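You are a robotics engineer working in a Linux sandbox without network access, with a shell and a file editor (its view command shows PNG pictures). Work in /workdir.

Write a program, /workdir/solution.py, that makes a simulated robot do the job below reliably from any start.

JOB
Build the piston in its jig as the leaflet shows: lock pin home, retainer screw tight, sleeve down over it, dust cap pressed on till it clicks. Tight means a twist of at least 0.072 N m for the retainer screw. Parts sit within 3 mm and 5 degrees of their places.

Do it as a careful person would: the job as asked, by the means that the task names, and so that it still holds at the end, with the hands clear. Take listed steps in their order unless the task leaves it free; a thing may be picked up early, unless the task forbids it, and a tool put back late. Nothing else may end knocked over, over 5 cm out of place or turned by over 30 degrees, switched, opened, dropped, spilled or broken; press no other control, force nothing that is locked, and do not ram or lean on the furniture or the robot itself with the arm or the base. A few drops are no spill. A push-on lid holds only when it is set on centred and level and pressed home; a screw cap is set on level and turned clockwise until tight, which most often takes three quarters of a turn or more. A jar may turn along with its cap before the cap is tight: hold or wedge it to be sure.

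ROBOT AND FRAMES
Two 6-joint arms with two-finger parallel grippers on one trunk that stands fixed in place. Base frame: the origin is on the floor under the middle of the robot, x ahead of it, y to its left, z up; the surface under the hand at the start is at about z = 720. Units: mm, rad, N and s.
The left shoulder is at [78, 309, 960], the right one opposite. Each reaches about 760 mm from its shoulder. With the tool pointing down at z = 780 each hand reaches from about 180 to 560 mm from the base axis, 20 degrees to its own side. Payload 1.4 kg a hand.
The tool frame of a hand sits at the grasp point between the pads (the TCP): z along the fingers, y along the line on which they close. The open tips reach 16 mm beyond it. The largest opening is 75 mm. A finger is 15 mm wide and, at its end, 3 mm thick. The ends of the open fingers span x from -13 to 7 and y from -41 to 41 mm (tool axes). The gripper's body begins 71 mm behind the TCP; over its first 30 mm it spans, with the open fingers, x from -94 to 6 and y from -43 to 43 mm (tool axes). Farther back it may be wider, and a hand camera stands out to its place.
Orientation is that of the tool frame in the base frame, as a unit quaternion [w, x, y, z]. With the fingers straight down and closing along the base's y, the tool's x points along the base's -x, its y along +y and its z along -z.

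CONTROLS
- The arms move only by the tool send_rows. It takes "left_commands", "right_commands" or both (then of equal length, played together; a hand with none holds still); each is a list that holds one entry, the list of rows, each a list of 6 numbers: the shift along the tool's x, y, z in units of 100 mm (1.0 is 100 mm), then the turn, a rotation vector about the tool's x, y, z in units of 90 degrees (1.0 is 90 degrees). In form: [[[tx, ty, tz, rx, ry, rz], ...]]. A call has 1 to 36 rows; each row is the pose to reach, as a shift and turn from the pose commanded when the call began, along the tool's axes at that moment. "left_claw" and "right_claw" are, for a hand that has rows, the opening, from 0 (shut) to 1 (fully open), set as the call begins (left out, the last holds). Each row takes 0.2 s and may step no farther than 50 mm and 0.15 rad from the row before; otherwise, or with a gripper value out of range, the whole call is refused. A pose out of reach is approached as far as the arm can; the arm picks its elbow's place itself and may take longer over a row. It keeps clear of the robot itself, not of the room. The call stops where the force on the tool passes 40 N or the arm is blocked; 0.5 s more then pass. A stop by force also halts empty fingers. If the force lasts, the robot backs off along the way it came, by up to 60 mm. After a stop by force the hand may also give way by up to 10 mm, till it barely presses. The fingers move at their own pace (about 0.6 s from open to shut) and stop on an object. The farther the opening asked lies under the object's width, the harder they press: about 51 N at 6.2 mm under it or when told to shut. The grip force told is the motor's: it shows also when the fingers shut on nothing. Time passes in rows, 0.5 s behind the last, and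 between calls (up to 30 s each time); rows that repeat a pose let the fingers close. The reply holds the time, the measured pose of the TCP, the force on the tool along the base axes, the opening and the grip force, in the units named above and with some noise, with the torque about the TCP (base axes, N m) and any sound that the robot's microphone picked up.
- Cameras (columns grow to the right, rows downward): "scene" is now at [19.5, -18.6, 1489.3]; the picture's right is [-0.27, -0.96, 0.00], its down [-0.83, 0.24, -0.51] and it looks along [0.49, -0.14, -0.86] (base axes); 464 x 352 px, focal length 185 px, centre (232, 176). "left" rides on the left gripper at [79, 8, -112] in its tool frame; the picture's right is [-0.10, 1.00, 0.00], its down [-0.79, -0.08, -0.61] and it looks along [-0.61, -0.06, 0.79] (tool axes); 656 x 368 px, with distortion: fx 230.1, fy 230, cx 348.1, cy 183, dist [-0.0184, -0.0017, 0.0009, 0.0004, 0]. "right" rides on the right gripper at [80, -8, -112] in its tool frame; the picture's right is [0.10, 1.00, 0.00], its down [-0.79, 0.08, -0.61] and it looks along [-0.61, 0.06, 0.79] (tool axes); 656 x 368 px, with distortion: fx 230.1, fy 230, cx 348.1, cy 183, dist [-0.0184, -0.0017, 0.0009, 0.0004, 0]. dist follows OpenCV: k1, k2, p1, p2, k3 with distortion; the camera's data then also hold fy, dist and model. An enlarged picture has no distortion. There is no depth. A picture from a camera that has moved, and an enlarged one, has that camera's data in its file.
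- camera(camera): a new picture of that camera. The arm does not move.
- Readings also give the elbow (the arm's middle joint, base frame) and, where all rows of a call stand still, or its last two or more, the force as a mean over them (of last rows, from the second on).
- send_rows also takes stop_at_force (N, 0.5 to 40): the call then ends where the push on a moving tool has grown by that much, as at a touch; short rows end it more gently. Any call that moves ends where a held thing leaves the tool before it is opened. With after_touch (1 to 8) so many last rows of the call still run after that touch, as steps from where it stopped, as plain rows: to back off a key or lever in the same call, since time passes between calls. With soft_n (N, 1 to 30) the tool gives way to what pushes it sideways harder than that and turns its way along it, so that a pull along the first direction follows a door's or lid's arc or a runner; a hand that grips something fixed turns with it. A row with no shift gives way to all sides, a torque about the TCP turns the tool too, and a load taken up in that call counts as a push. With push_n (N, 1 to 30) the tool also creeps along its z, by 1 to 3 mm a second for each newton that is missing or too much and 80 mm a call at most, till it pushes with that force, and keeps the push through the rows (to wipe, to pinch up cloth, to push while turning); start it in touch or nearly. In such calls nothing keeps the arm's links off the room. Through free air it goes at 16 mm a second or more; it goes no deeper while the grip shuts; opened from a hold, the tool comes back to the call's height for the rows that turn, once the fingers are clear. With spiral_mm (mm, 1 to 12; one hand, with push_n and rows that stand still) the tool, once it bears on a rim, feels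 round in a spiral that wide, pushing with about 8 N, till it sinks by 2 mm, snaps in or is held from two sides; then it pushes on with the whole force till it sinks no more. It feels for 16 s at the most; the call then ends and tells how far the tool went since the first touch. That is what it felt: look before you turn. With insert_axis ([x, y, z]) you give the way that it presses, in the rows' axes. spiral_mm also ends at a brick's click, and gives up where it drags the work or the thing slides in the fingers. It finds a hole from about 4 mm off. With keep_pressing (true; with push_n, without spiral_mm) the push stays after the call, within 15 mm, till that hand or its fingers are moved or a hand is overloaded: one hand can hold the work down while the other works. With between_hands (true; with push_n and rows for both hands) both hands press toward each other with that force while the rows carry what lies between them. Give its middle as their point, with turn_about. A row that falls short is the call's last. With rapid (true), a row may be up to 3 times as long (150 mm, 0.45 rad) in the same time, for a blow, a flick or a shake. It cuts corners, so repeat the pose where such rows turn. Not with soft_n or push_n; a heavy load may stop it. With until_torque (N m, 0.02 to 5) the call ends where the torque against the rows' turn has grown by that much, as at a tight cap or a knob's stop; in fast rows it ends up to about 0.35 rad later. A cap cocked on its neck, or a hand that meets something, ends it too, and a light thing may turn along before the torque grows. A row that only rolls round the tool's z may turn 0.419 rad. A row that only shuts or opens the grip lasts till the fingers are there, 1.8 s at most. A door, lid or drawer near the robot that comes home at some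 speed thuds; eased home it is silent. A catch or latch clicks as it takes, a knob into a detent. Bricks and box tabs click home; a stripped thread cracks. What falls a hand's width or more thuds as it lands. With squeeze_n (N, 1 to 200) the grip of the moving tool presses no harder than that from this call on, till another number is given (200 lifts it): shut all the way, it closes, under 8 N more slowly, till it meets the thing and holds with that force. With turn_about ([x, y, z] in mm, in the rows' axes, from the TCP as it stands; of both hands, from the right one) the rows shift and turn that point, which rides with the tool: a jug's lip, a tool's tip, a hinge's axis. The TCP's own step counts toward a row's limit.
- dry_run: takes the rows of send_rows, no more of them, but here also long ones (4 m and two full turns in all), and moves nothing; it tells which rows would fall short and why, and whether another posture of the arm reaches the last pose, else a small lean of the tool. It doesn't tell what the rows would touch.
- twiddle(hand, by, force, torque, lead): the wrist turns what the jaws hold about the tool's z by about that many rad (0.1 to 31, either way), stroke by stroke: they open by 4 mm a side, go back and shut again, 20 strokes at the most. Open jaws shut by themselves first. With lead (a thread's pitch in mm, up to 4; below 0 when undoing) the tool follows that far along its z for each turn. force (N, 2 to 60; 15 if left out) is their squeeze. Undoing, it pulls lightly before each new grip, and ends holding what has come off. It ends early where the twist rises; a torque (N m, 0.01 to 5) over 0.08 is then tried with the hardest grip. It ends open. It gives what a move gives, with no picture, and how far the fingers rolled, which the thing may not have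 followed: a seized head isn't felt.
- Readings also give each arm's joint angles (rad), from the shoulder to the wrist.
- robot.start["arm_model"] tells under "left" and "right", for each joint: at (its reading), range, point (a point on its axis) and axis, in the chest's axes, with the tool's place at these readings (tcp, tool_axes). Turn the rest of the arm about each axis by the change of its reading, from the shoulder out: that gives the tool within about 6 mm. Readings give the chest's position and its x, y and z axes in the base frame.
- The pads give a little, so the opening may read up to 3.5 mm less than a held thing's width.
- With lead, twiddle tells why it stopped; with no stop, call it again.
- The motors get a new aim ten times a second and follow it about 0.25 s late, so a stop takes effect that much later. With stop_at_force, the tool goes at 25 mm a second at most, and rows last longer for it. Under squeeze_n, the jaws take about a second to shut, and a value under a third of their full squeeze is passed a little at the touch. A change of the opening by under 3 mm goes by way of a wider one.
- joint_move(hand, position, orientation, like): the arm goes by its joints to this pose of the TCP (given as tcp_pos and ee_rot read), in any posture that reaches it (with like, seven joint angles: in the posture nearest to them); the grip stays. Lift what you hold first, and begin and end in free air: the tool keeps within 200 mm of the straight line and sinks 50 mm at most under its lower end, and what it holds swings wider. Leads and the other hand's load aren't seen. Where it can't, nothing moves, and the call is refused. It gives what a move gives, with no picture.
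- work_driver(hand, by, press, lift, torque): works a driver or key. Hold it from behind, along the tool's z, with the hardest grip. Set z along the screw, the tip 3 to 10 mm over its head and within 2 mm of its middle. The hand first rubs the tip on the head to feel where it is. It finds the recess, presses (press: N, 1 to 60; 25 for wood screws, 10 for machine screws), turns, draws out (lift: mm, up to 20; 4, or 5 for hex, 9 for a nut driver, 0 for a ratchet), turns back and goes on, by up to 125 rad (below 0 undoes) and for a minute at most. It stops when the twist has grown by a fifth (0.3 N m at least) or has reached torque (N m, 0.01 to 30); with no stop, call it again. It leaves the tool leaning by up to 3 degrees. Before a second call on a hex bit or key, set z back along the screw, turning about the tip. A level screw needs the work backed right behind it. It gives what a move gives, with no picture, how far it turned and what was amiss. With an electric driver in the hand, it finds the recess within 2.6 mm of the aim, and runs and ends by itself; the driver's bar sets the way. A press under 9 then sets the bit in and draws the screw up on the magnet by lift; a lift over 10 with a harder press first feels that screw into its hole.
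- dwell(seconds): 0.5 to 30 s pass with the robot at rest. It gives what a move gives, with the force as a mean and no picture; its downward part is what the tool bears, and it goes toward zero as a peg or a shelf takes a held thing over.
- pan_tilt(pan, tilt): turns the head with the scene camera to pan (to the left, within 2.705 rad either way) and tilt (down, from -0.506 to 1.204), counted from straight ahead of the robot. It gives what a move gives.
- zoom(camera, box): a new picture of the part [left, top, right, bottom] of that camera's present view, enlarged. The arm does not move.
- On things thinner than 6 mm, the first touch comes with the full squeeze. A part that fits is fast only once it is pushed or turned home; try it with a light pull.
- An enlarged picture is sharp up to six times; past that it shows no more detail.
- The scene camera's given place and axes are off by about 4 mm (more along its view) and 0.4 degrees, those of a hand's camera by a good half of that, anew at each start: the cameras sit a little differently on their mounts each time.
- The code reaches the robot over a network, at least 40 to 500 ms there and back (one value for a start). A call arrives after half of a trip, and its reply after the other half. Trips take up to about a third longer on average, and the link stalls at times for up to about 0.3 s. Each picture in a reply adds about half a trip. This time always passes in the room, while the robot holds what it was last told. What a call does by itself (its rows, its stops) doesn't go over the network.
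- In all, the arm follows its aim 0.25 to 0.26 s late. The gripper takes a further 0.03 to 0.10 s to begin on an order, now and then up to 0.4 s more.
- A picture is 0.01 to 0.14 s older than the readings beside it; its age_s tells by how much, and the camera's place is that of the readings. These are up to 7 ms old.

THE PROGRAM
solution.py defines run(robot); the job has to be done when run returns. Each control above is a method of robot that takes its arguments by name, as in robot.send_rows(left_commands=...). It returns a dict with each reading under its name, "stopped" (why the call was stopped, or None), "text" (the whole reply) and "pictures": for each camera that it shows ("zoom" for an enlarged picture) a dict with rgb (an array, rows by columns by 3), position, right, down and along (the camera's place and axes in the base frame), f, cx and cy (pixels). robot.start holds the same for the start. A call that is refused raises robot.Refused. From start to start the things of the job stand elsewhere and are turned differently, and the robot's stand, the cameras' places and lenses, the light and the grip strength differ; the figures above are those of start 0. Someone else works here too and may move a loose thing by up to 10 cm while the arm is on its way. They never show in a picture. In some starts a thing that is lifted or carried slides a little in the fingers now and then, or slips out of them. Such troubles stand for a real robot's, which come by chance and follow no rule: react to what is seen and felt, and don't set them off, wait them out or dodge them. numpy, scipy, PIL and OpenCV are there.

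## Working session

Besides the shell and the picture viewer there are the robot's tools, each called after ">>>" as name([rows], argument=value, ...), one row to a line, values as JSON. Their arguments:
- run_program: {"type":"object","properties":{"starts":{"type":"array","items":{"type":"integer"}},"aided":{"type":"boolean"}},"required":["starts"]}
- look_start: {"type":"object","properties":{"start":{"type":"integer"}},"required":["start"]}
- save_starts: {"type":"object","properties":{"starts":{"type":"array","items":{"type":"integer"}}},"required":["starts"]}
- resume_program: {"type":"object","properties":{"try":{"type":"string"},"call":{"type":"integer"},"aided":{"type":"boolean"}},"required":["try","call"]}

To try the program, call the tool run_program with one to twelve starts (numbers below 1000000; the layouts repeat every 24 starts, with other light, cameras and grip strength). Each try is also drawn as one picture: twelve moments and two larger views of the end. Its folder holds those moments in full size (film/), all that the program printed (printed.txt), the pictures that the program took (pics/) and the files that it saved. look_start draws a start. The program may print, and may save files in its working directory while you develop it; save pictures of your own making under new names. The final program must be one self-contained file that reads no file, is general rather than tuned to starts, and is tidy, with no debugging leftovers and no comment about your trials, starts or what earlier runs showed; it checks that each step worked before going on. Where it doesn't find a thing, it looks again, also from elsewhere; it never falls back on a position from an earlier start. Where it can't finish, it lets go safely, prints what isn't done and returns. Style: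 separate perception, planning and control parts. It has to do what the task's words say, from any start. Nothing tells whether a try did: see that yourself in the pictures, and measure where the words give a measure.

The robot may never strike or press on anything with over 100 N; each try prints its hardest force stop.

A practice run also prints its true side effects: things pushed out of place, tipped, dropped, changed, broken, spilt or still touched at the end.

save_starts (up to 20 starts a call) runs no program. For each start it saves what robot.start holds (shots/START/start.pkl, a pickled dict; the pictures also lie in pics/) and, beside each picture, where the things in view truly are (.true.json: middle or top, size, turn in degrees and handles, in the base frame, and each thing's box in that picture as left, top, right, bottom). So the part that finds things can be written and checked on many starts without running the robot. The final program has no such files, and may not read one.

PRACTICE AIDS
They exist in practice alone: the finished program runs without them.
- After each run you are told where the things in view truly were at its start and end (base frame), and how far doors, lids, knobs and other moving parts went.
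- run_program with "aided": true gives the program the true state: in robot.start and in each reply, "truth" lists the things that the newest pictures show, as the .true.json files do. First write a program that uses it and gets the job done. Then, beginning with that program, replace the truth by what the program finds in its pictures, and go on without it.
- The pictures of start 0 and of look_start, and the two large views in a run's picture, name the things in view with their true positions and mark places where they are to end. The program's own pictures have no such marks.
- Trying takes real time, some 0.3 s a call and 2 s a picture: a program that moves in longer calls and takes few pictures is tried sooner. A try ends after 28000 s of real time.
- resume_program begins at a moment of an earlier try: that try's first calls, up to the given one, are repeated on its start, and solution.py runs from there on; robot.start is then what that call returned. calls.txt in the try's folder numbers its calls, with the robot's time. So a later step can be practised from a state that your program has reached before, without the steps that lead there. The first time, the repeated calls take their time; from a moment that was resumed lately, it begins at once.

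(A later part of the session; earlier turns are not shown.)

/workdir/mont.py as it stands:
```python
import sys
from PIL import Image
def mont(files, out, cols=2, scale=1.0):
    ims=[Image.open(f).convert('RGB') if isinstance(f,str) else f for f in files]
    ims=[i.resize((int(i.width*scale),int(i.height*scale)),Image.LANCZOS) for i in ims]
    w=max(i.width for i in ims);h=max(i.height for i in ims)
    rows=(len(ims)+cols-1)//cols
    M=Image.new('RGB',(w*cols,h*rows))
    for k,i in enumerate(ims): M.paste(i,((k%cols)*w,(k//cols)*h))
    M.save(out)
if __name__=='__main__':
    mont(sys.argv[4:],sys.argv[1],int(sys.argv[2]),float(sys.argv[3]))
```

```bash
cd /workdir; python3 - <<'EOF'
import json,glob,pickle
from mont import mont
from PIL import Image
T={}
for s in list(range(12))+[24,25]:
    d={}
    for c in ['scene','left','right']:
        for t in json.load(open(f'shots/{s}/pics/000_{c}.true.json'))['things']:
            d[t['name']]=t
    T[s]=d
names=sorted({n for d in T.values() for n in d})
for n in names:
    print(n)
    for s in T:
        t=T[s].get(n)
        if t: print('  ',s,t['centre'],t.get('size'),t.get('yaw'),t.get('tilt'),t.get('foot_top_z'),t.get('now',''))
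ims=[Image.fromarray(pickle.load(open(f'shots/{s}/start.pkl','rb'))['pictures']['scene']['rgb']) for s in range(12)]
mont(ims,'/tmp/a.png',4,1.0)
EOF
```

```text
cup retainer
   0 [465.0, -413.0, 745.0] [44.0, 44.0, 8.0] -57.0 0 [741.0, 749.0] 
   1 [493.0, -472.0, 745.0] [44.0, 44.0, 8.0] -69.0 0 [741.0, 749.0] 
   2 [372.0, -449.0, 745.0] [44.0, 44.0, 8.0] -120.0 0 [741.0, 749.0] 
   3 [469.0, -251.0, 745.0] [44.0, 44.0, 8.0] -82.0 0 [741.0, 749.0] 
   4 [407.0, -366.0, 745.0] [44.0, 44.0, 8.0] -97.0 0 [741.0, 749.0] 
   5 [455.0, -465.0, 745.0] [44.0, 44.0, 8.0] -67.0 0 [741.0, 749.0] 
   6 [300.0, -319.0, 745.0] [44.0, 44.0, 8.0] -87.0 0 [741.0, 749.0] 
   7 [392.0, -446.0, 745.0] [44.0, 44.0, 8.0] -117.0 0 [741.0, 749.0] 
   8 [471.0, -460.0, 745.0] [44.0, 44.0, 8.0] -104.0 0 [741.0, 749.0] 
   9 [353.0, -398.0, 745.0] [44.0, 44.0, 8.0] -123.0 0 [741.0, 749.0] 
   10 [373.0, -291.0, 745.0] [44.0, 44.0, 8.0] -108.0 0 [741.0, 749.0] 
   11 [485.0, -382.0, 745.0] [44.0, 44.0, 8.0] -54.0 0 [741.0, 749.0] 
   24 [465.0, -413.0, 745.0] [44.0, 44.0, 8.0] -57.0 0 [741.0, 749.0] 
   25 [493.0, -472.0, 745.0] [44.0, 44.0, 8.0] -69.0 0 [741.0, 749.0] 
cup seal
   0 [421.0, -346.0, 745.0] [49.0, 49.0, 7.0] -57.0 0 [742.0, 749.0] 
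   1 [465.0, -397.0, 745.0] [49.0, 49.0, 7.0] -69.0 0 [742.0, 749.0] 
   2 [412.0, -380.0, 745.0] [49.0, 49.0, 7.0] -120.0 0 [742.0, 749.0] 
   3 [458.0, -172.0, 745.0] [49.0, 49.0, 7.0] -82.0 0 [742.0, 749.0] 
   4 [416.0, -287.0, 745.0] [49.0, 49.0, 7.0] -97.0 0 [742.0, 749.0] 
   5 [424.0, -391.0, 745.0] [49.0, 49.0, 7.0] -67.0 0 [742.0, 749.0] 
   6 [295.0, -239.0, 745.0] [49.0, 49.0, 7.0] -87.0 0 [742.0, 749.0] 
   7 [429.0, -375.0, 745.0] [49.0, 49.0, 7.0] -117.0 0 [742.0, 749.0] 
   8 [491.0, -382.0, 745.0] [49.0, 49.0, 7.0] -104.0 0 [742.0, 749.0] 
   9 [397.0, -331.0, 745.0] [49.0, 49.0, 7.0] -123.0 0 [742.0, 749.0] 
   10 [399.0, -215.0, 745.0] [49.0, 49.0, 7.0] -108.0 0 [742.0, 749.0] 
   11 [438.0, -317.0, 745.0] [49.0, 49.0, 7.0] -54.0 0 [742.0, 749.0] 
   24 [421.0, -346.0, 745.0] [49.0, 49.0, 7.0] -57.0 0 [742.0, 749.0] 
   25 [465.0, -397.0, 745.0] [49.0, 49.0, 7.0] -69.0 0 [742.0, 749.0] 
dust cap
   0 [557.0, 221.0, 730.0] [59.0, 58.0, 19.0] 96.0 0 [720.0, 739.0] 
   1 [430.0, -25.0, 730.0] [59.0, 58.0, 19.0] 72.0 0 [720.0, 739.0] 
   2 [248.0, -12.0, 730.0] [59.0, 58.0, 19.0] -77.0 0 [720.0, 739.0] 
   3 [627.0, 117.0, 730.0] [59.0, 58.0, 19.0] -73.0 0 [720.0, 739.0] 
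   4 [468.0, 115.0, 730.0] [59.0, 58.0, 19.0] 26.0 0 [720.0, 739.0] 
   5 [573.0, 170.0, 730.0] [59.0, 58.0, 19.0] -87.0 0 [720.0, 739.0] 
   6 [570.0, 197.0, 730.0] [59.0, 58.0, 19.0] -14.0 0 [720.0, 739.0] 
   7 [295.0, 48.0, 730.0] [59.0, 58.0, 19.0] -81.0 0 [720.0, 739.0] 
   8 [344.0, 227.0, 730.0] [59.0, 58.0, 19.0] 65.0 0 [720.0, 739.0] 
   9 [622.0, 143.0, 730.0] [59.0, 58.0, 19.0] 71.0 0 [720.0, 739.0] 
   10 [646.0, 360.0, 730.0] [59.0, 58.0, 19.0] 134.0 0 [720.0, 739.0] 
   11 [361.0, 222.0, 730.0] [59.0, 58.0, 19.0] 54.0 0 [720.0, 739.0] 
   24 [557.0, 221.0, 730.0] [59.0, 58.0, 19.0] 96.0 0 [720.0, 739.0] 
   25 [430.0, -25.0, 730.0] [59.0, 58.0, 19.0] 72.0 0 [720.0, 739.0] 
electric cross screwdriver
   0 [599.0, -400.0, 879.0] [42.0, 42.0, 134.0] -90.0 0 [812.0, 946.0] 
   1 [649.0, -450.0, 879.0] [42.0, 42.0, 134.0] -90.0 0 [812.0, 946.0] 
   2 [549.0, -400.0, 879.0] [42.0, 42.0, 134.0] -90.0 0 [812.0, 946.0] 
   3 [599.0, -200.0, 879.0] [42.0, 42.0, 134.0] -90.0 0 [812.0, 946.0] 
   4 [599.0, -350.0, 879.0] [42.0, 42.0, 134.0] -90.0 0 [812.0, 946.0] 
   5 [549.0, -400.0, 879.0] [42.0, 42.0, 134.0] -90.0 0 [812.0, 946.0] 
   6 [549.0, -350.0, 879.0] [42.0, 42.0, 134.0] -90.0 0 [812.0, 946.0] 
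   7 [599.0, -400.0, 879.0] [42.0, 42.0, 134.0] -90.0 0 [812.0, 946.0] 
   8 [599.0, -400.0, 879.0] [42.0, 42.0, 134.0] -90.0 0 [812.0, 946.0] 
   9 [599.0, -400.0, 879.0] [42.0, 42.0, 134.0] -90.0 0 [812.0, 946.0] 
   10 [549.0, -250.0, 879.0] [42.0, 42.0, 134.0] -90.0 0 [812.0, 946.0] 
   11 [599.0, -350.0, 879.0] [42.0, 42.0, 134.0] -90.0 0 [812.0, 946.0] 
   24 [599.0, -400.0, 879.0] [42.0, 42.0, 134.0] -90.0 0 [812.0, 946.0] 
   25 [649.0, -450.0, 879.0] [42.0, 42.0, 134.0] -90.0 0 [812.0, 946.0] 
electric cross screwdriver shaft
   2 [550.0, -400.0, 775.0] None None None None -0.0
   3 [600.0, -200.0, 775.0] None None None None -0.0
   4 [600.0, -350.0, 775.0] None None None None -0.0
   6 [550.0, -350.0, 775.0] None None None None -0.0
   8 [600.0, -400.0, 775.0] None None None None -0.0
   9 [600.0, -400.0, 775.0] None None None None -0.0
   10 [550.0, -250.0, 775.0] None None None None -0.0
   11 [600.0, -350.0, 775.0] None None None None -0.0
   24 [600.0, -400.0, 775.0] None None None None -0.0
flanged sleeve
   0 [620.0, 140.0, 746.0] [59.0, 59.0, 52.0] -94.0 0 [720.0, 772.0] 
   1 [462.0, 113.0, 746.0] [59.0, 59.0, 52.0] -157.0 0 [720.0, 772.0] 
   2 [540.0, 279.0, 746.0] [59.0, 59.0, 52.0] -120.0 0 [720.0, 772.0] 
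   3 [315.0, 54.0, 746.0] [59.0, 59.0, 52.0] 95.0 0 [720.0, 772.0] 
   4 [473.0, 316.0, 746.0] [59.0, 59.0, 52.0] -46.0 0 [720.0, 772.0] 
   5 [395.0, 120.0, 746.0] [59.0, 59.0, 52.0] 153.0 0 [720.0, 772.0] 
   6 [327.0, 184.0, 746.0] [59.0, 59.0, 52.0] -169.0 0 [720.0, 772.0] 
   7 [395.0, -154.0, 746.0] [59.0, 59.0, 52.0] -60.0 0 [720.0, 772.0] 
   8 [607.0, -59.0, 746.0] [59.0, 59.0, 52.0] -84.0 0 [720.0, 772.0] 
   9 [476.0, 73.0, 746.0] [59.0, 59.0, 52.0] -77.0 0 [720.0, 772.0] 
   10 [363.0, 294.0, 746.0] [59.0, 59.0, 52.0] -127.0 0 [720.0, 772.0] 
   11 [541.0, 208.0, 746.0] [59.0, 59.0, 52.0] -81.0 0 [720.0, 772.0] 
   24 [620.0, 140.0, 746.0] [59.0, 59.0, 52.0] -94.0 0 [720.0, 772.0] 
   25 [462.0, 113.0, 746.0] [59.0, 59.0, 52.0] -157.0 0 [720.0, 772.0] 
lock pin
   0 [450.0, 129.0, 729.0] [22.0, 80.0, 22.0] -172.0 6 [714.0, 744.0] 
   1 [430.0, -258.0, 729.0] [22.0, 80.0, 22.0] 67.0 6 [714.0, 744.0] 
   2 [550.0, 127.0, 729.0] [22.0, 80.0, 22.0] 91.0 6 [714.0, 744.0] 
   3 [393.0, -13.0, 729.0] [22.0, 80.0, 22.0] 160.0 10 [713.0, 746.0] 
   4 [397.0, -10.0, 729.0] [22.0, 80.0, 22.0] -172.0 6 [714.0, 744.0] 
   5 [378.0, -38.0, 731.0] [22.0, 80.0, 22.0] -34.0 15 [717.0, 745.0] 
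   6 [343.0, -70.0, 729.0] [22.0, 80.0, 22.0] 22.0 6 [714.0, 744.0] 
   7 [640.0, -88.0, 729.0] [22.0, 80.0, 22.0] -47.0 6 [714.0, 744.0] 
   8 [279.0, 3.0, 729.0] [22.0, 80.0, 22.0] -142.0 6 [714.0, 744.0] 
   9 [618.0, -252.0, 729.0] [22.0, 80.0, 22.0] 0.0 6 [714.0, 744.0] 
   10 [568.0, -62.0, 729.0] [22.0, 80.0, 22.0] -8.0 6 [714.0, 744.0] 
   11 [588.0, -103.0, 729.0] [22.0, 80.0, 22.0] 20.0 6 [714.0, 744.0] 
   24 [450.0, 129.0, 729.0] [22.0, 80.0, 22.0] -172.0 6 [714.0, 744.0] 
   25 [430.0, -258.0, 729.0] [22.0, 80.0, 22.0] 67.0 6 [714.0, 744.0] 
piston fork
   0 [580.0, 50.0, 758.0] [72.0, 72.0, 76.0] -90.0 0 [720.0, 796.0] 
   2 [530.0, 50.0, 758.0] [72.0, 72.0, 76.0] -90.0 0 [720.0, 796.0] 
   3 [580.0, 250.0, 758.0] [72.0, 72.0, 76.0] -90.0 0 [720.0, 796.0] 
   5 [530.0, 50.0, 758.0] [72.0, 72.0, 76.0] -90.0 0 [720.0, 796.0] 
   6 [530.0, 100.0, 758.0] [72.0, 72.0, 76.0] -90.0 0 [720.0, 796.0] 
   8 [580.0, 50.0, 758.0] [72.0, 72.0, 76.0] -90.0 0 [720.0, 796.0] 
   9 [580.0, 50.0, 758.0] [72.0, 72.0, 76.0] -90.0 0 [720.0, 796.0] 
   10 [530.0, 200.0, 758.0] [72.0, 72.0, 76.0] -90.0 0 [720.0, 796.0] 
   24 [580.0, 50.0, 758.0] [72.0, 72.0, 76.0] -90.0 0 [720.0, 796.0] 
piston rod
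   0 [392.0, -110.0, 741.0] [47.0, 47.0, 78.0] 134.0 86 [715.0, 768.0] 
   1 [452.0, -198.0, 736.0] [47.0, 47.0, 78.0] 14.0 75 [702.0, 769.0] 
   2 [633.0, -2.0, 741.0] [47.0, 47.0, 78.0] 125.0 86 [715.0, 768.0] 
   3 [428.0, 29.0, 739.0] [47.0, 47.0, 78.0] -142.0 81 [700.0, 777.0] 
   4 [714.0, 178.0, 741.0] [47.0, 47.0, 78.0] -143.0 86 [715.0, 768.0] 
   5 [572.0, -141.0, 741.0] [47.0, 47.0, 78.0] -155.0 86 [715.0, 768.0] 
   6 [519.0, -216.0, 741.0] [47.0, 47.0, 78.0] -5.0 86 [715.0, 768.0] 
   7 [502.0, 196.0, 741.0] [47.0, 47.0, 78.0] -1.0 86 [715.0, 768.0] 
   8 [411.0, -120.0, 741.0] [47.0, 47.0, 78.0] 59.0 86 [715.0, 768.0] 
   9 [288.0, -153.0, 741.0] [47.0, 47.0, 78.0] -171.0 86 [715.0, 768.0] 
   10 [246.0, 124.0, 741.0] [47.0, 47.0, 78.0] -7.0 86 [715.0, 768.0] 
   11 [577.0, 287.0, 741.0] [47.0, 47.0, 78.0] 178.0 86 [715.0, 768.0] 
   24 [392.0, -110.0, 741.0] [47.0, 47.0, 78.0] 134.0 86 [715.0, 768.0] 
   25 [450.0, -199.0, 736.0] [47.0, 47.0, 78.0] 14.0 76 [700.0, 771.0] 
retainer screw
   0 [528.0, -54.0, 728.0] [9.0, 9.0, 16.0] 20.0 0 [720.0, 735.0] 
   2 [427.0, -265.0, 728.0] [9.0, 9.0, 16.0] -9.0 0 [720.0, 735.0] 
   3 [298.0, -9.0, 728.0] [9.0, 9.0, 16.0] -170.0 0 [720.0, 735.0] 
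   4 [522.0, -408.0, 728.0] [9.0, 9.0, 16.0] 131.0 0 [720.0, 735.0] 
   5 [301.0, -193.0, 728.0] [9.0, 9.0, 16.0] 20.0 0 [720.0, 735.0] 
   7 [459.0, -54.0, 728.0] [9.0, 9.0, 16.0] 104.0 0 [720.0, 735.0] 
   9 [406.0, -43.0, 728.0] [9.0, 9.0, 16.0] 14.0 0 [720.0, 735.0] 
   11 [484.0, -209.0, 728.0] [9.0, 9.0, 16.0] -90.0 0 [720.0, 735.0] 
way bar (green end pushed in: it drives in; red: o
   0 [594.0, -400.0, 828.0] None None None None 5.0
   3 [594.0, -200.0, 828.0] None None None None 5.0
   4 [594.0, -350.0, 828.0] None None None None 5.0
   6 [544.0, -350.0, 828.0] None None None None 5.0
   8 [594.0, -400.0, 828.0] None None None None 5.0
   9 [594.0, -400.0, 828.0] None None None None 5.0
   10 [544.0, -250.0, 828.0] None None None None 5.0
   11 [594.0, -350.0, 828.0] None None None None 5.0
   24 [594.0, -400.0, 828.0] None None None None 5.0
white seal board
   0 [435.0, -367.0, 733.0] [190.0, 90.0, 26.0] -57.0 0 [720.0, 746.0] 
   1 [474.0, -420.0, 733.0] [190.0, 90.0, 26.0] -69.0 0 [720.0, 746.0] 
   2 [400.0, -401.0, 733.0] [190.0, 90.0, 26.0] -120.0 0 [720.0, 746.0] 
   3 [461.0, -196.0, 733.0] [190.0, 90.0, 26.0] -82.0 0 [720.0, 746.0] 
   4 [413.0, -312.0, 733.0] [190.0, 90.0, 26.0] -97.0 0 [720.0, 746.0] 
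   5 [434.0, -414.0, 733.0] [190.0, 90.0, 26.0] -67.0 0 [720.0, 746.0] 
   6 [297.0, -264.0, 733.0] [190.0, 90.0, 26.0] -87.0 0 [720.0, 746.0] 
   7 [417.0, -398.0, 733.0] [190.0, 90.0, 26.0] -117.0 0 [720.0, 746.0] 
   8 [484.0, -407.0, 733.0] [190.0, 90.0, 26.0] -104.0 0 [720.0, 746.0] 
   9 [383.0, -352.0, 733.0] [190.0, 90.0, 26.0] -123.0 0 [720.0, 746.0] 
   10 [391.0, -239.0, 733.0] [190.0, 90.0, 26.0] -108.0 0 [720.0, 746.0] 
   11 [453.0, -338.0, 733.0] [190.0, 90.0, 26.0] -54.0 0 [720.0, 746.0] 
   24 [435.0, -367.0, 733.0] [190.0, 90.0, 26.0] -57.0 0 [720.0, 746.0] 
   25 [474.0, -420.0, 733.0] [190.0, 90.0, 26.0] -69.0 0 [720.0, 746.0] 
```

View /tmp/a.png

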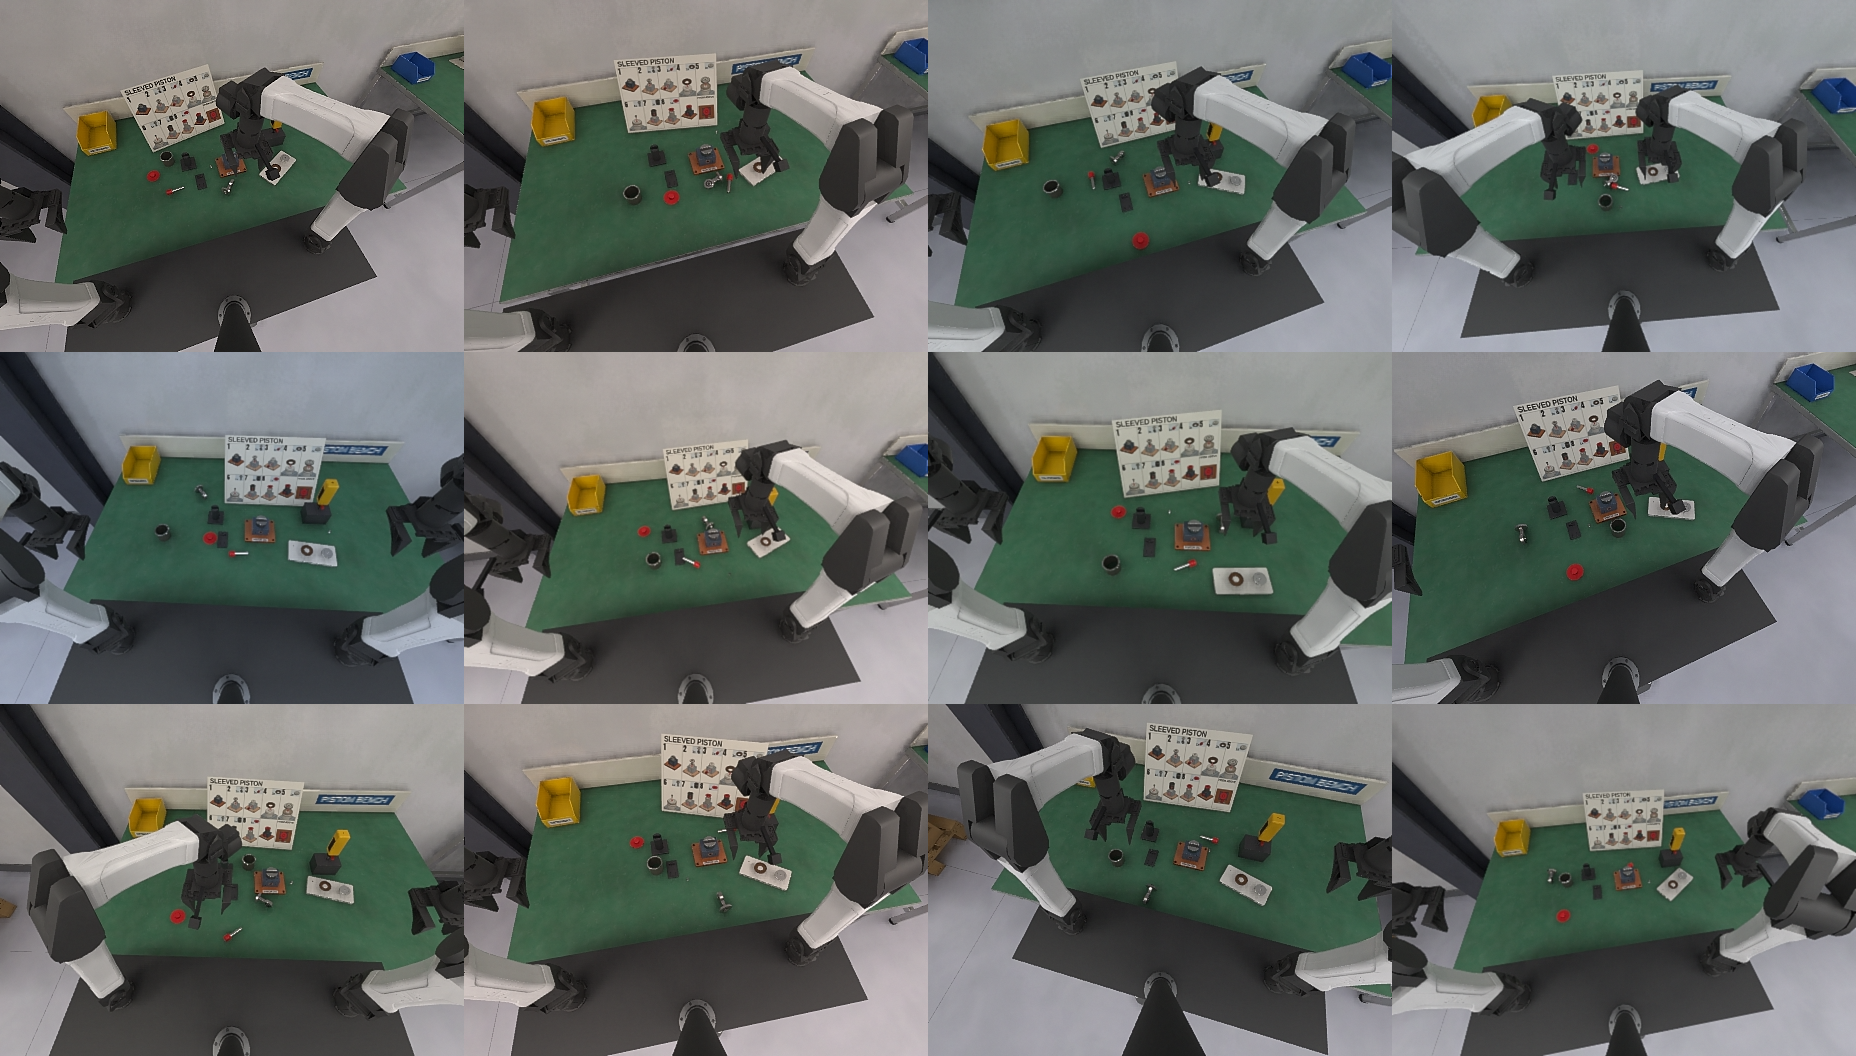

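View /workdir/runs/003_start1/film.png

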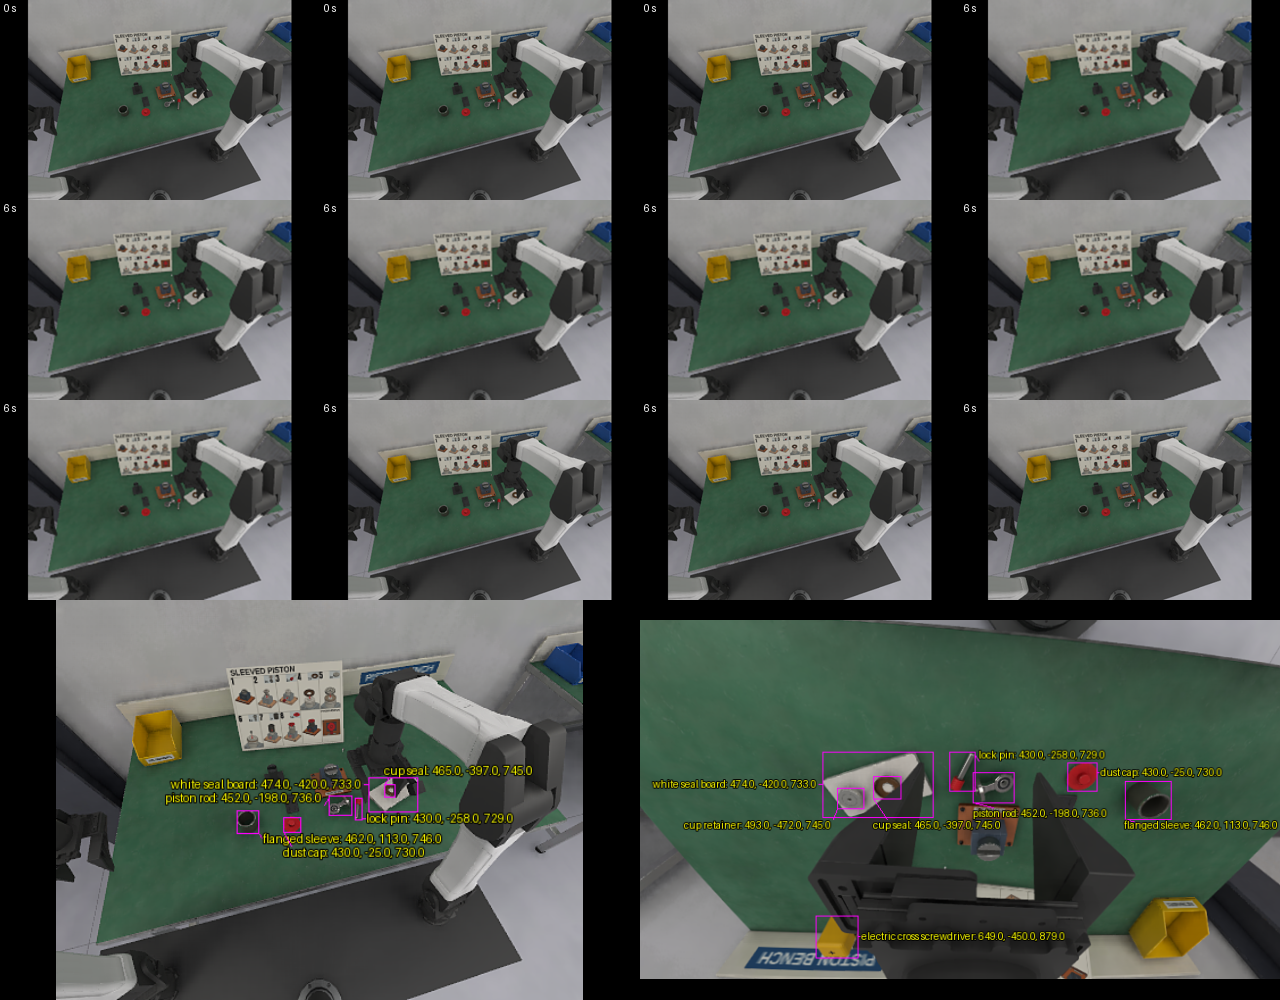

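```bash
cd /workdir; cat > solution.py <<'EOF'
import numpy as np, time, pickle, os, sys
from PIL import Image
from scipy.spatial.transform import Rotation as Rot
def pose(r,h):
    q=r[h+"_ee_rot"]; return np.array(r[h+"_tcp_pos"]),Rot.from_quat([q[1],q[2],q[3],q[0]]).as_matrix()
def run(robot):
    print([a for a in dir(robot)])
    t=time.time()
    r=robot.send_rows(right_commands=[[[0,0,-0.1,0,0,0]]])
    print(time.time()-t, r["text"], list(r.keys()), list(r["pictures"].keys()))
    t=time.time()
    r=robot.dwell(seconds=0.5)
    print(time.time()-t, r["text"], list(r["pictures"].keys()))
    t=time.time()
    r=robot.dry_run(right_commands=[[[-5,0,0,0,0,0]]])
    print(time.time()-t, r)
    t=time.time()
    r=robot.joint_move(hand="right",position=[330,-100,900],orientation=[0,0,1,0])
    print(time.time()-t, r["text"], list(r["pictures"].keys()))
    t=time.time()
    r=robot.camera(camera="right")
    print(time.time()-t, r["text"], list(r["pictures"].keys()))
    t=time.time()
    r=robot.zoom(camera="right",box=[200,50,500,218])
    print(time.time()-t, r["text"], list(r["pictures"].keys()),r["pictures"]["zoom"]["rgb"].shape)
    t=time.time()
    r=robot.send_rows(right_commands=[[[0,0,-0.01*i,0,0,0] for i in range(36)]])
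    print(time.time()-t, r["text"], list(r["pictures"].keys()))
    t=time.time()
    r=robot.pan_tilt(pan=-0.3,tilt=0.9)
    print(time.time()-t, r["text"], list(r["pictures"].keys()))
    t=time.time()
    r=robot.dwell(seconds=20)
    print(time.time()-t, r["text"], list(r["pictures"].keys()))
    print(os.getcwd(), os.cpu_count(), sys.version)
    import cv2, scipy
    print(cv2.__version__, scipy.__version__, np.__version__)
    t=time.time(); a=np.random.rand(1000,1000); b=a@a; print(time.time()-t)
EOF
```

```text
(no output)
```

>>> run_program(starts=[4])

```text
start 4: the program ran to its end; ended at 35 s after 9 calls; force stops 0; side effects: none; picture: runs/005_start4/film.png
truly, at the start (base frame, mm): piston rod middle [714.0, 178.0, 741.0], turned -143.0 degrees; lock pin middle [397.0, -10.0, 729.0], turned -172.0 degrees; cup seal middle [416.0, -287.0, 745.0], turned -97.0 degrees; cup retainer middle [407.0, -366.0, 745.0], turned -97.0 degrees; flanged sleeve middle [473.0, 316.0, 746.0], turned -46.0 degrees; retainer screw middle [522.0, -408.0, 728.0], turned 131.0 degrees; dust cap middle [468.0, 115.0, 730.0], turned 26.0 degrees; white seal board middle [413.0, -312.0, 733.0], turned -97.0 degrees; electric cross screwdriver middle [599.0, -350.0, 879.0], turned -90.0 degrees; way bar (green end pushed in: it drives in; red: o middle [594.0, -350.0, 828.0], slid to 5.0 (shut -5.0, open 5.0); electric cross screwdriver shaft middle [600.0, -350.0, 775.0], turned to -0.0 degrees (shut 0.0, open 360.0)
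truly, at the end (base frame, mm): piston rod middle [714.0, 178.0, 741.0], turned -143.0 degrees; lock pin middle [397.0, -10.0, 729.0], turned -172.0 degrees; cup seal middle [416.0, -287.0, 745.0], turned -97.0 degrees; cup retainer middle [407.0, -366.0, 745.0], turned -97.0 degrees; flanged sleeve middle [473.0, 316.0, 746.0], turned -46.0 degrees; retainer screw middle [522.0, -408.0, 728.0], turned 131.0 degrees; dust cap middle [468.0, 115.0, 730.0], turned 26.0 degrees; white seal board middle [413.0, -312.0, 733.0], turned -97.0 degrees; electric cross screwdriver middle [599.0, -350.0, 879.0], turned -90.0 degrees; piston fork middle [580.0, 100.0, 758.0], turned -90.0 degrees; way bar (green end pushed in: it drives in; red: o middle [594.0, -350.0, 828.0], slid to 5.0 (shut -5.0, open 5.0); electric cross screwdriver shaft middle [600.0, -350.0, 775.0], turned to -0.0 degrees (shut 0.0, open 360.0); leaflet middle [764.0, -146.0, 853.0], turned -90.0 degrees
truly, parts that move: way bar (green end pushed in: it drives in; red: o slides from -5 (shut) to 5 (open) mm: 5 at the start, 5 to 5 on the way, 5 at the end; electric cross screwdriver shaft turns from 0 (shut) to 360 (open) degrees: -0 at the start, -0 to -0 on the way, -0 at the end
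55514907837 clock: 12.6
left_tcp_pos: [251.1, 477.9, 965.3]
left_ee_rot: [-0.001, -0.004, 1.0, 0.001]
left_force: [0.3, 0.1, 0.2]
left_moment: [-0.02, 0.0, 0.01]
left_gripper_width: 75.0
left_grip_force: 0.1
left_joint angles: [-0.646, 0.089, 0.0, 1.791, 1.262, 1.574, -0.637]
left_elbow: [95.4, 326.0, 1225.1]
right_tcp_pos: [328.0, -99.7, 929.5]
right_ee_rot: [-0.005, -0.006, 1.0, -0.002]
right_force: [-0.1, -0.7, -0.8]
right_moment: [-0.04, -0.02, 0.03]
right_gripper_width: 75.0
right_grip_force: 0.1
right_joint angles: [0.571, 0.403, 0.0, 1.539, 1.208, 1.569, 0.559]
right_elbow: [164.2, -232.2, 1204.1]
right joints allow a turn about the tool's z of: [1.396, -2.793]
chest position: [-0.1, 0.0, 960.1]
chest axes: [[1.0, 0.0, 0.0], [0.0, 1.0, 0.0], [0.0, 0.0, 1.0]]
head pan, tilt: [0.042, 0.983] []
0.8442063331604004 clock: 14.1
left_tcp_pos: [251.1, 477.9, 965.3]
left_ee_rot: [-0.001, -0.004, 1.0, 0.001]
left_force: [-0.2, 0.4, -0.1]
left_moment: [-0.04, -0.02, 0.0]
left_gripper_width: 75.0
left_grip_force: 0.1
left_joint angles: [-0.646, 0.089, 0.0, 1.791, 1.262, 1.574, -0.637]
left_elbow: [95.4, 326.0, 1225.1]
right_tcp_pos: [327.8, -99.9, 929.7]
right_ee_rot: [-0.006, -0.006, 1.0, -0.002]
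right_force: [-1.0, 0.2, -1.3]
right_moment: [0.02, -0.02, 0.02]
right_gripper_width: 75.0
right_grip_force: 0.1
right_joint angles: [0.571, 0.403, 0.0, 1.539, 1.21, 1.569, 0.559]
right_elbow: [164.2, -232.2, 1204.1]
chest position: [-0.1, 0.0, 960.1]
chest axes: [[1.0, 0.0, 0.0], [0.0, 1.0, 0.0], [0.0, 0.0, 1.0]]
head pan, tilt: [-0.3, 0.902] []
5.061331748962402 clock: 34.8
left_tcp_pos: [251.1, 477.9, 965.2]
left_ee_rot: [-0.001, -0.004, 1.0, 0.001]
left_force: [-0.9, 0.5, -1.0]
left_mean force: [-0.02, 0.01, 0.0]
left_moment: [0.04, 0.02, 0.0]
left_gripper_width: 75.0
left_grip_force: 0.1
left_joint angles: [-0.646, 0.089, 0.0, 1.791, 1.262, 1.574, -0.637]
left_elbow: [95.4, 326.0, 1225.1]
right_tcp_pos: [329.2, -99.5, 931.2]
right_ee_rot: [-0.004, -0.004, 1.0, -0.001]
right_force: [-0.6, -0.8, -2.1]
right_mean force: [-0.84, -0.33, -0.9]
right_moment: [0.02, 0.0, 0.04]
right_gripper_width: 75.0
right_grip_force: 0.1
right_joint angles: [0.569, 0.403, 0.0, 1.534, 1.211, 1.569, 0.56]
right_elbow: [164.2, -232.2, 1204.1]
chest position: [-0.1, 0.0, 960.1]
chest axes: [[1.0, 0.0, 0.0], [0.0, 1.0, 0.0], [0.0, 0.0, 1.0]]
head pan, tilt: [-0.3, 0.902] []
/workdir/runs/005_start4 2 3.13.15 (main, Aug  5 2026, 12:25:43) [GCC 15.3.0]
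4.12.0 1.16.1 2.3.5
0.1026010513305664
```

```bash
cd /workdir; cat runs/*_start4/printed.txt | grep -v -E "^(left_|chest|head|right_elbow)"; ls runs/*_start4/pics; python3 -c "import cv2,scipy,numpy;print(cv2.__version__, scipy.__version__, numpy.__version__)"; which gcc g++ cc; python3 -c "import mujoco"; python3 -c "import matplotlib"
```

```text
['Refused', '__class__', '__delattr__', '__dict__', '__dir__', '__doc__', '__eq__', '__firstlineno__', '__format__', '__ge__', '__getattr__', '__getattribute__', '__getstate__', '__gt__', '__hash__', '__init__', '__init_subclass__', '__le__', '__lt__', '__module__', '__ne__', '__new__', '__reduce__', '__reduce_ex__', '__repr__', '__setattr__', '__sizeof__', '__static_attributes__', '__str__', '__subclasshook__', '__weakref__', '_answer', '_n', 'start']
0.428478479385376 clock: 0.9
right_tcp_pos: [275.9, -446.5, 1029.6]
right_ee_rot: [0.003, 0.006, 1.0, -0.003]
right_force: [-0.7, 0.0, -0.7]
right_moment: [0.0, 0.01, 0.02]
right_gripper_width: 75.0
right_grip_force: 0.1
right_joint angles: [-0.513, 0.11, 0.0, 1.51, 1.513, 1.574, -0.503]
right joints allow a turn about the tool's z of: [2.793, -1.571]
0.47139763832092285 clock: 2.1
right_tcp_pos: [274.8, -445.8, 1029.8]
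right_ee_rot: [0.0, 0.006, 1.0, -0.002]
right_force: [-1.2, 0.8, -1.4]
right_mean force: [-1.49, 1.12, -1.45]
right_moment: [0.0, 0.0, -0.04]
right_gripper_width: 75.0
right_grip_force: 0.0
right_joint angles: [-0.513, 0.11, 0.0, 1.51, 1.518, 1.574, -0.503]
0.2614023685455322 {'stopped': None, 'text': 'right hand would fall short: row 1 (row 1: joint 4 at its end (1 is at the shoulder); short by 471.0 mm and 0.0 rad; no clear posture reaches the last pose from here)', 'right hand would fall short': 'row 1 (row 1: joint 4 at its end (1 is at the shoulder); short by 471.0 mm and 0.0 rad; no clear posture reaches the last pose from here)', 'pictures': {}}
0.9783117771148682 clock: 4.0
right_tcp_pos: [328.7, -99.5, 906.8]
right_ee_rot: [0.003, -0.024, 1.0, 0.004]
right_force: [0.8, 0.2, 1.9]
right_moment: [-0.01, 0.05, -0.03]
right_gripper_width: 75.0
right_grip_force: 0.0
right_joint angles: [0.574, 0.405, 0.0, 1.627, 1.101, 1.569, 0.527]
1.0395405292510986 taken ['right']
0.9286653995513916 2.15 times; it has an f, cx and cy of its own ['zoom'] (373, 656, 3)
2.633455514907837 clock: 12.6
right_tcp_pos: [328.0, -99.7, 929.5]
right_ee_rot: [-0.005, -0.006, 1.0, -0.002]
right_force: [-0.1, -0.7, -0.8]
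right_moment: [-0.04, -0.02, 0.03]
right_gripper_width: 75.0
right_grip_force: 0.1
right_joint angles: [0.571, 0.403, 0.0, 1.539, 1.208, 1.569, 0.559]
right joints allow a turn about the tool's z of: [1.396, -2.793]
0.8442063331604004 clock: 14.1
right_tcp_pos: [327.8, -99.9, 929.7]
right_ee_rot: [-0.006, -0.006, 1.0, -0.002]
right_force: [-1.0, 0.2, -1.3]
right_moment: [0.02, -0.02, 0.02]
right_gripper_width: 75.0
right_grip_force: 0.1
right_joint angles: [0.571, 0.403, 0.0, 1.539, 1.21, 1.569, 0.559]
5.061331748962402 clock: 34.8
right_tcp_pos: [329.2, -99.5, 931.2]
right_ee_rot: [-0.004, -0.004, 1.0, -0.001]
right_force: [-0.6, -0.8, -2.1]
right_mean force: [-0.84, -0.33, -0.9]
right_moment: [0.02, 0.0, 0.04]
right_gripper_width: 75.0
right_grip_force: 0.1
right_joint angles: [0.569, 0.403, 0.0, 1.534, 1.211, 1.569, 0.56]
/workdir/runs/005_start4 2 3.13.15 (main, Aug  5 2026, 12:25:43) [GCC 15.3.0]
4.12.0 1.16.1 2.3.5
0.1026010513305664
000_left.json
000_left.png
000_right.json
000_right.png
000_scene.json
000_scene.png
005_right.json
005_right.png
006_zoom.json
006_zoom.png
4.12.0 1.16.1 2.3.5which: no gcc in (/usr/local/sbin:/usr/local/bin:/usr/sbin:/usr/bin:/sbin:/bin)
which: no g++ in (/usr/local/sbin:/usr/local/bin:/usr/sbin:/usr/bin:/sbin:/bin)
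which: no cc in (/usr/local/sbin:/usr/local/bin:/usr/sbin:/usr/bin:/sbin:/bin)
Traceback (most recent call last):
  File "<string>", line 1, in <module>
    import matplotlib
ModuleNotFoundError: No module named 'matplotlib'
```

```bash
mkdir -p /workdir/dev; cd /workdir; mv mont.py dev/; cat > dev/kin.py <<'EOF'
import numpy as np
from scipy.spatial.transform import Rotation as Rot
def rotvec(v): return Rot.from_rotvec(v).as_matrix()
def logrot(R): return Rot.from_matrix(R).as_rotvec()
def frame(R=np.eye(3), p=(0,0,0)):
    T=np.eye(4); T[:3,:3]=R; T[:3,3]=p; return T
def inv(T): return frame(T[:3,:3].T, -T[:3,:3].T@T[:3,3])
def skew(a): return np.array([[0,-a[2],a[1]],[a[2],0,-a[0]],[-a[1],a[0],0]])
J6=[0,1,3,4,5,6]
class Kin:
    def __init__(s, start, hand):
        m=start["arm_model"][hand]
        chest=np.array([0,0,960.])
        s.q0=np.array(m["at"])[J6]; s.lim=np.array(m["range"])[J6]
        s.pt=np.array(m["point"])[J6]+chest
        ax=np.array(m["axis"])[J6]; s.ax=ax/np.linalg.norm(ax,axis=1)[:,None]
        s.T0=frame(Rot.from_matrix(np.array(m["tool_axes"]).T).as_matrix(), np.array(m["tcp"])+chest)
        s.K=[skew(a) for a in s.ax]; s.K2=[k@k for k in s.K]
    def chain(s,q):
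        R=np.eye(3); p=np.zeros(3); ax=[];pt=[]
        for i in range(6):
            ax.append(R@s.ax[i]); pt.append(R@s.pt[i]+p)
            d=q[i]-s.q0[i]
            Ri=np.eye(3)+np.sin(d)*s.K[i]+(1-np.cos(d))*s.K2[i]
            p=p+R@(s.pt[i]-Ri@s.pt[i]); R=R@Ri
        return frame(R,p)@s.T0,np.array(ax),np.array(pt)
    def fk(s,q): return s.chain(q)[0]
    def jac(s,q):
        T,ax,pt=s.chain(q)
        return T,np.vstack([np.cross(ax,T[:3,3]-pt).T,ax.T])
    def ik(s,T,q,it=60):
        q=np.array(q,float); W=np.array([1,1,1,200,200,200.])
        for k in range(it):
            A,J=s.jac(q)
            e=np.r_[T[:3,3]-A[:3,3],logrot(T[:3,:3]@A[:3,:3].T)]*W
            if np.linalg.norm(e)<1e-3: break
            J=J*W[:,None]
            dq=np.linalg.solve(J.T@J+np.eye(6)*(1+0.5*np.linalg.norm(e))**1*5,J.T@e)
            q=np.clip(q+dq*min(1,0.4/np.abs(dq).max()),s.lim[:,0],s.lim[:,1])
        return q,np.linalg.norm(e)
def pose(r,h):
    q=r[h+"_ee_rot"]; return frame(Rot.from_quat([q[1],q[2],q[3],q[0]]).as_matrix(),r[h+"_tcp_pos"])
def joints(r,h): return np.array(r[h+"_joint angles"])[J6]
DOWN=np.diag([-1.,1,-1])
def down(yaw=0,tilt=0,az=0):
    """tool down, yawed, then leaned by tilt so that the fingers point toward azimuth az"""
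    return rotvec(np.array([np.sin(az),-np.cos(az),0])*tilt)@rotvec([0,0,yaw])@DOWN
EOF
cd dev; python3 - <<'EOF'
import pickle,numpy as np
from kin import *
np.set_printoptions(precision=3,suppress=True,linewidth=150)
S=[pickle.load(open(f'../shots/{s}/start.pkl','rb')) for s in range(12)]
for h in ['left','right']:
    K=Kin(S[0],h)
    for s in S[:6]:
        T=K.fk(np.array(s['arm_model'][h]['at'])[J6]); print(h,T[:3,3]-pose(s,h)[:3,3], np.degrees(logrot(T[:3,:3]@pose(s,h)[:3,:3].T)))
    for s in S[:3]:
        K=Kin(s,h)
        T,ax,pt=K.chain([0,0,np.pi/2,np.pi/2,np.pi/2,0]); print(T[:3],ax,pt,sep='\n') if s is S[0] else print(T[:3,3])
K=Kin(S[0],'right')
for z in [730,800,850,920,1000]:
  for yaw in [0,1.57,2.0]:
    out=[]
    for tilt in [0,15,30,45,60,90]:
        best=None;q=[0,0.3,1.5,1.2,1.57,0]
        ok=[]
        for r in range(100,800,10):
            q,e=K.ik(frame(down(yaw,np.radians(tilt),0),[60+r,-300,z]),q)
            if e<0.5: ok.append(r)
        out.append((tilt,min(ok),max(ok)) if ok else None)
    print(z,yaw,out)
EOF
```

```text
left [ 0.1  0.  -0.1] [0.035 0.018 0.048]
left [-0.031 -0.216 -0.077] [0.023 0.017 0.027]
left [-0.067  0.    -0.028] [-0.033 -0.033 -0.011]
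left [ 0.047 -0.094  0.001] [0.003 0.036 0.073]
left [ 0.088 -0.209  0.068] [0.007 0.023 0.046]
left [-0.102 -0.088  0.239] [-0.001  0.052  0.03 ]
[[  -1.      -0.      -0.     280.962]
 [  -0.       1.       0.     300.023]
 [   0.       0.      -1.    1043.66 ]]
[[ 0.  0. -1.]
 [ 0.  1.  0.]
 [ 0.  1.  0.]
 [ 0.  1.  0.]
 [ 1. -0. -0.]
 [ 0.  0.  1.]]
[[  60.     300.     919.1  ]
 [  79.994  299.944  960.   ]
 [  79.997  299.984 1224.046]
 [ 325.048  299.976 1284.005]
 [ 364.476  299.993 1210.022]
 [ 324.955  299.992 1174.689]]
[ 280.983  300.04  1043.718]
[ 281.039  300.016 1043.679]
right [ 0.  -0.1  0.1] [-0.008 -0.003  0.095]
right [-0.121 -0.054 -0.157] [ 0.07  -0.02  -0.073]
right [0.126 0.141 0.02 ] [-0.009 -0.084  0.033]
right [0.015 0.01  0.16 ] [ 0.074  0.016 -0.005]
right [0.087 0.068 0.069] [ 0.043  0.039 -0.066]
right [-0.249  0.021 -0.04 ] [ 0.034  0.005 -0.072]
[[  -1.      -0.      -0.     280.984]
 [  -0.       1.      -0.    -299.998]
 [   0.      -0.      -1.    1043.709]]
[[ 0.  0.  1.]
 [-0.  1.  0.]
 [-0.  1.  0.]
 [-0.  1. -0.]
 [-1. -0.  0.]
 [-0. -0. -1.]]
[[  60.    -300.     919.1  ]
 [  79.994 -300.014  960.   ]
 [  80.01  -300.008 1223.976]
 [ 324.984 -299.892 1284.041]
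 [ 364.521 -299.986 1210.017]
 [ 324.967 -299.97  1174.733]]
[ 280.988 -300.051 1043.665]
[ 280.96  -299.947 1043.683]
730 0 [(0, 100, 490), (15, 130, 550), (30, 190, 610), (45, 240, 670), None, (90, 590, 740)]
730 1.57 [(0, 100, 530), (15, 160, 590), (30, 220, 650), (45, 270, 700), (60, 100, 730), (90, 100, 720)]
730 2.0 [(0, 120, 550), (15, 180, 610), (30, 230, 670), (45, 100, 710), (60, 100, 730), (90, 100, 160)]
800 0 [(0, 100, 480), (15, 100, 540), (30, 150, 610), (45, 240, 670), (60, 300, 720), (90, 570, 760)]
800 1.57 [(0, 100, 520), (15, 110, 590), (30, 200, 650), (45, 270, 700), (60, 100, 740), (90, 100, 740)]
800 2.0 [(0, 100, 540), (15, 140, 610), (30, 230, 660), (45, 290, 710), (60, 100, 740), (90, 100, 160)]
850 0 [(0, 100, 470), (15, 100, 530), (30, 100, 600), (45, 140, 660), (60, 280, 720), (90, 530, 770)]
850 1.57 [(0, 100, 510), (15, 100, 580), (30, 100, 640), (45, 100, 700), (60, 100, 740), (90, 100, 760)]
850 2.0 [(0, 100, 530), (15, 100, 600), (30, 100, 660), (45, 100, 710), (60, 100, 750), (90, 100, 750)]
920 0 [(0, 100, 440), (15, 100, 510), (30, 100, 580), (45, 100, 640), (60, 170, 700), (90, 430, 770)]
920 1.57 [(0, 100, 480), (15, 100, 550), (30, 100, 620), (45, 110, 680), (60, 120, 730), (90, 100, 770)]
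920 2.0 [(0, 100, 500), (15, 100, 570), (30, 100, 640), (45, 120, 700), (60, 100, 740), (90, 100, 770)]
1000 0 [(0, 100, 350), (15, 100, 460), (30, 100, 540), (45, 100, 610), (60, 110, 680), (90, 240, 770)]
1000 1.57 [(0, 130, 390), (15, 100, 510), (30, 110, 590), (45, 130, 660), (60, 150, 710), (90, 330, 770)]
1000 2.0 [(0, 150, 410), (15, 110, 530), (30, 120, 610), (45, 140, 670), (60, 160, 730), (90, 340, 770)]
```

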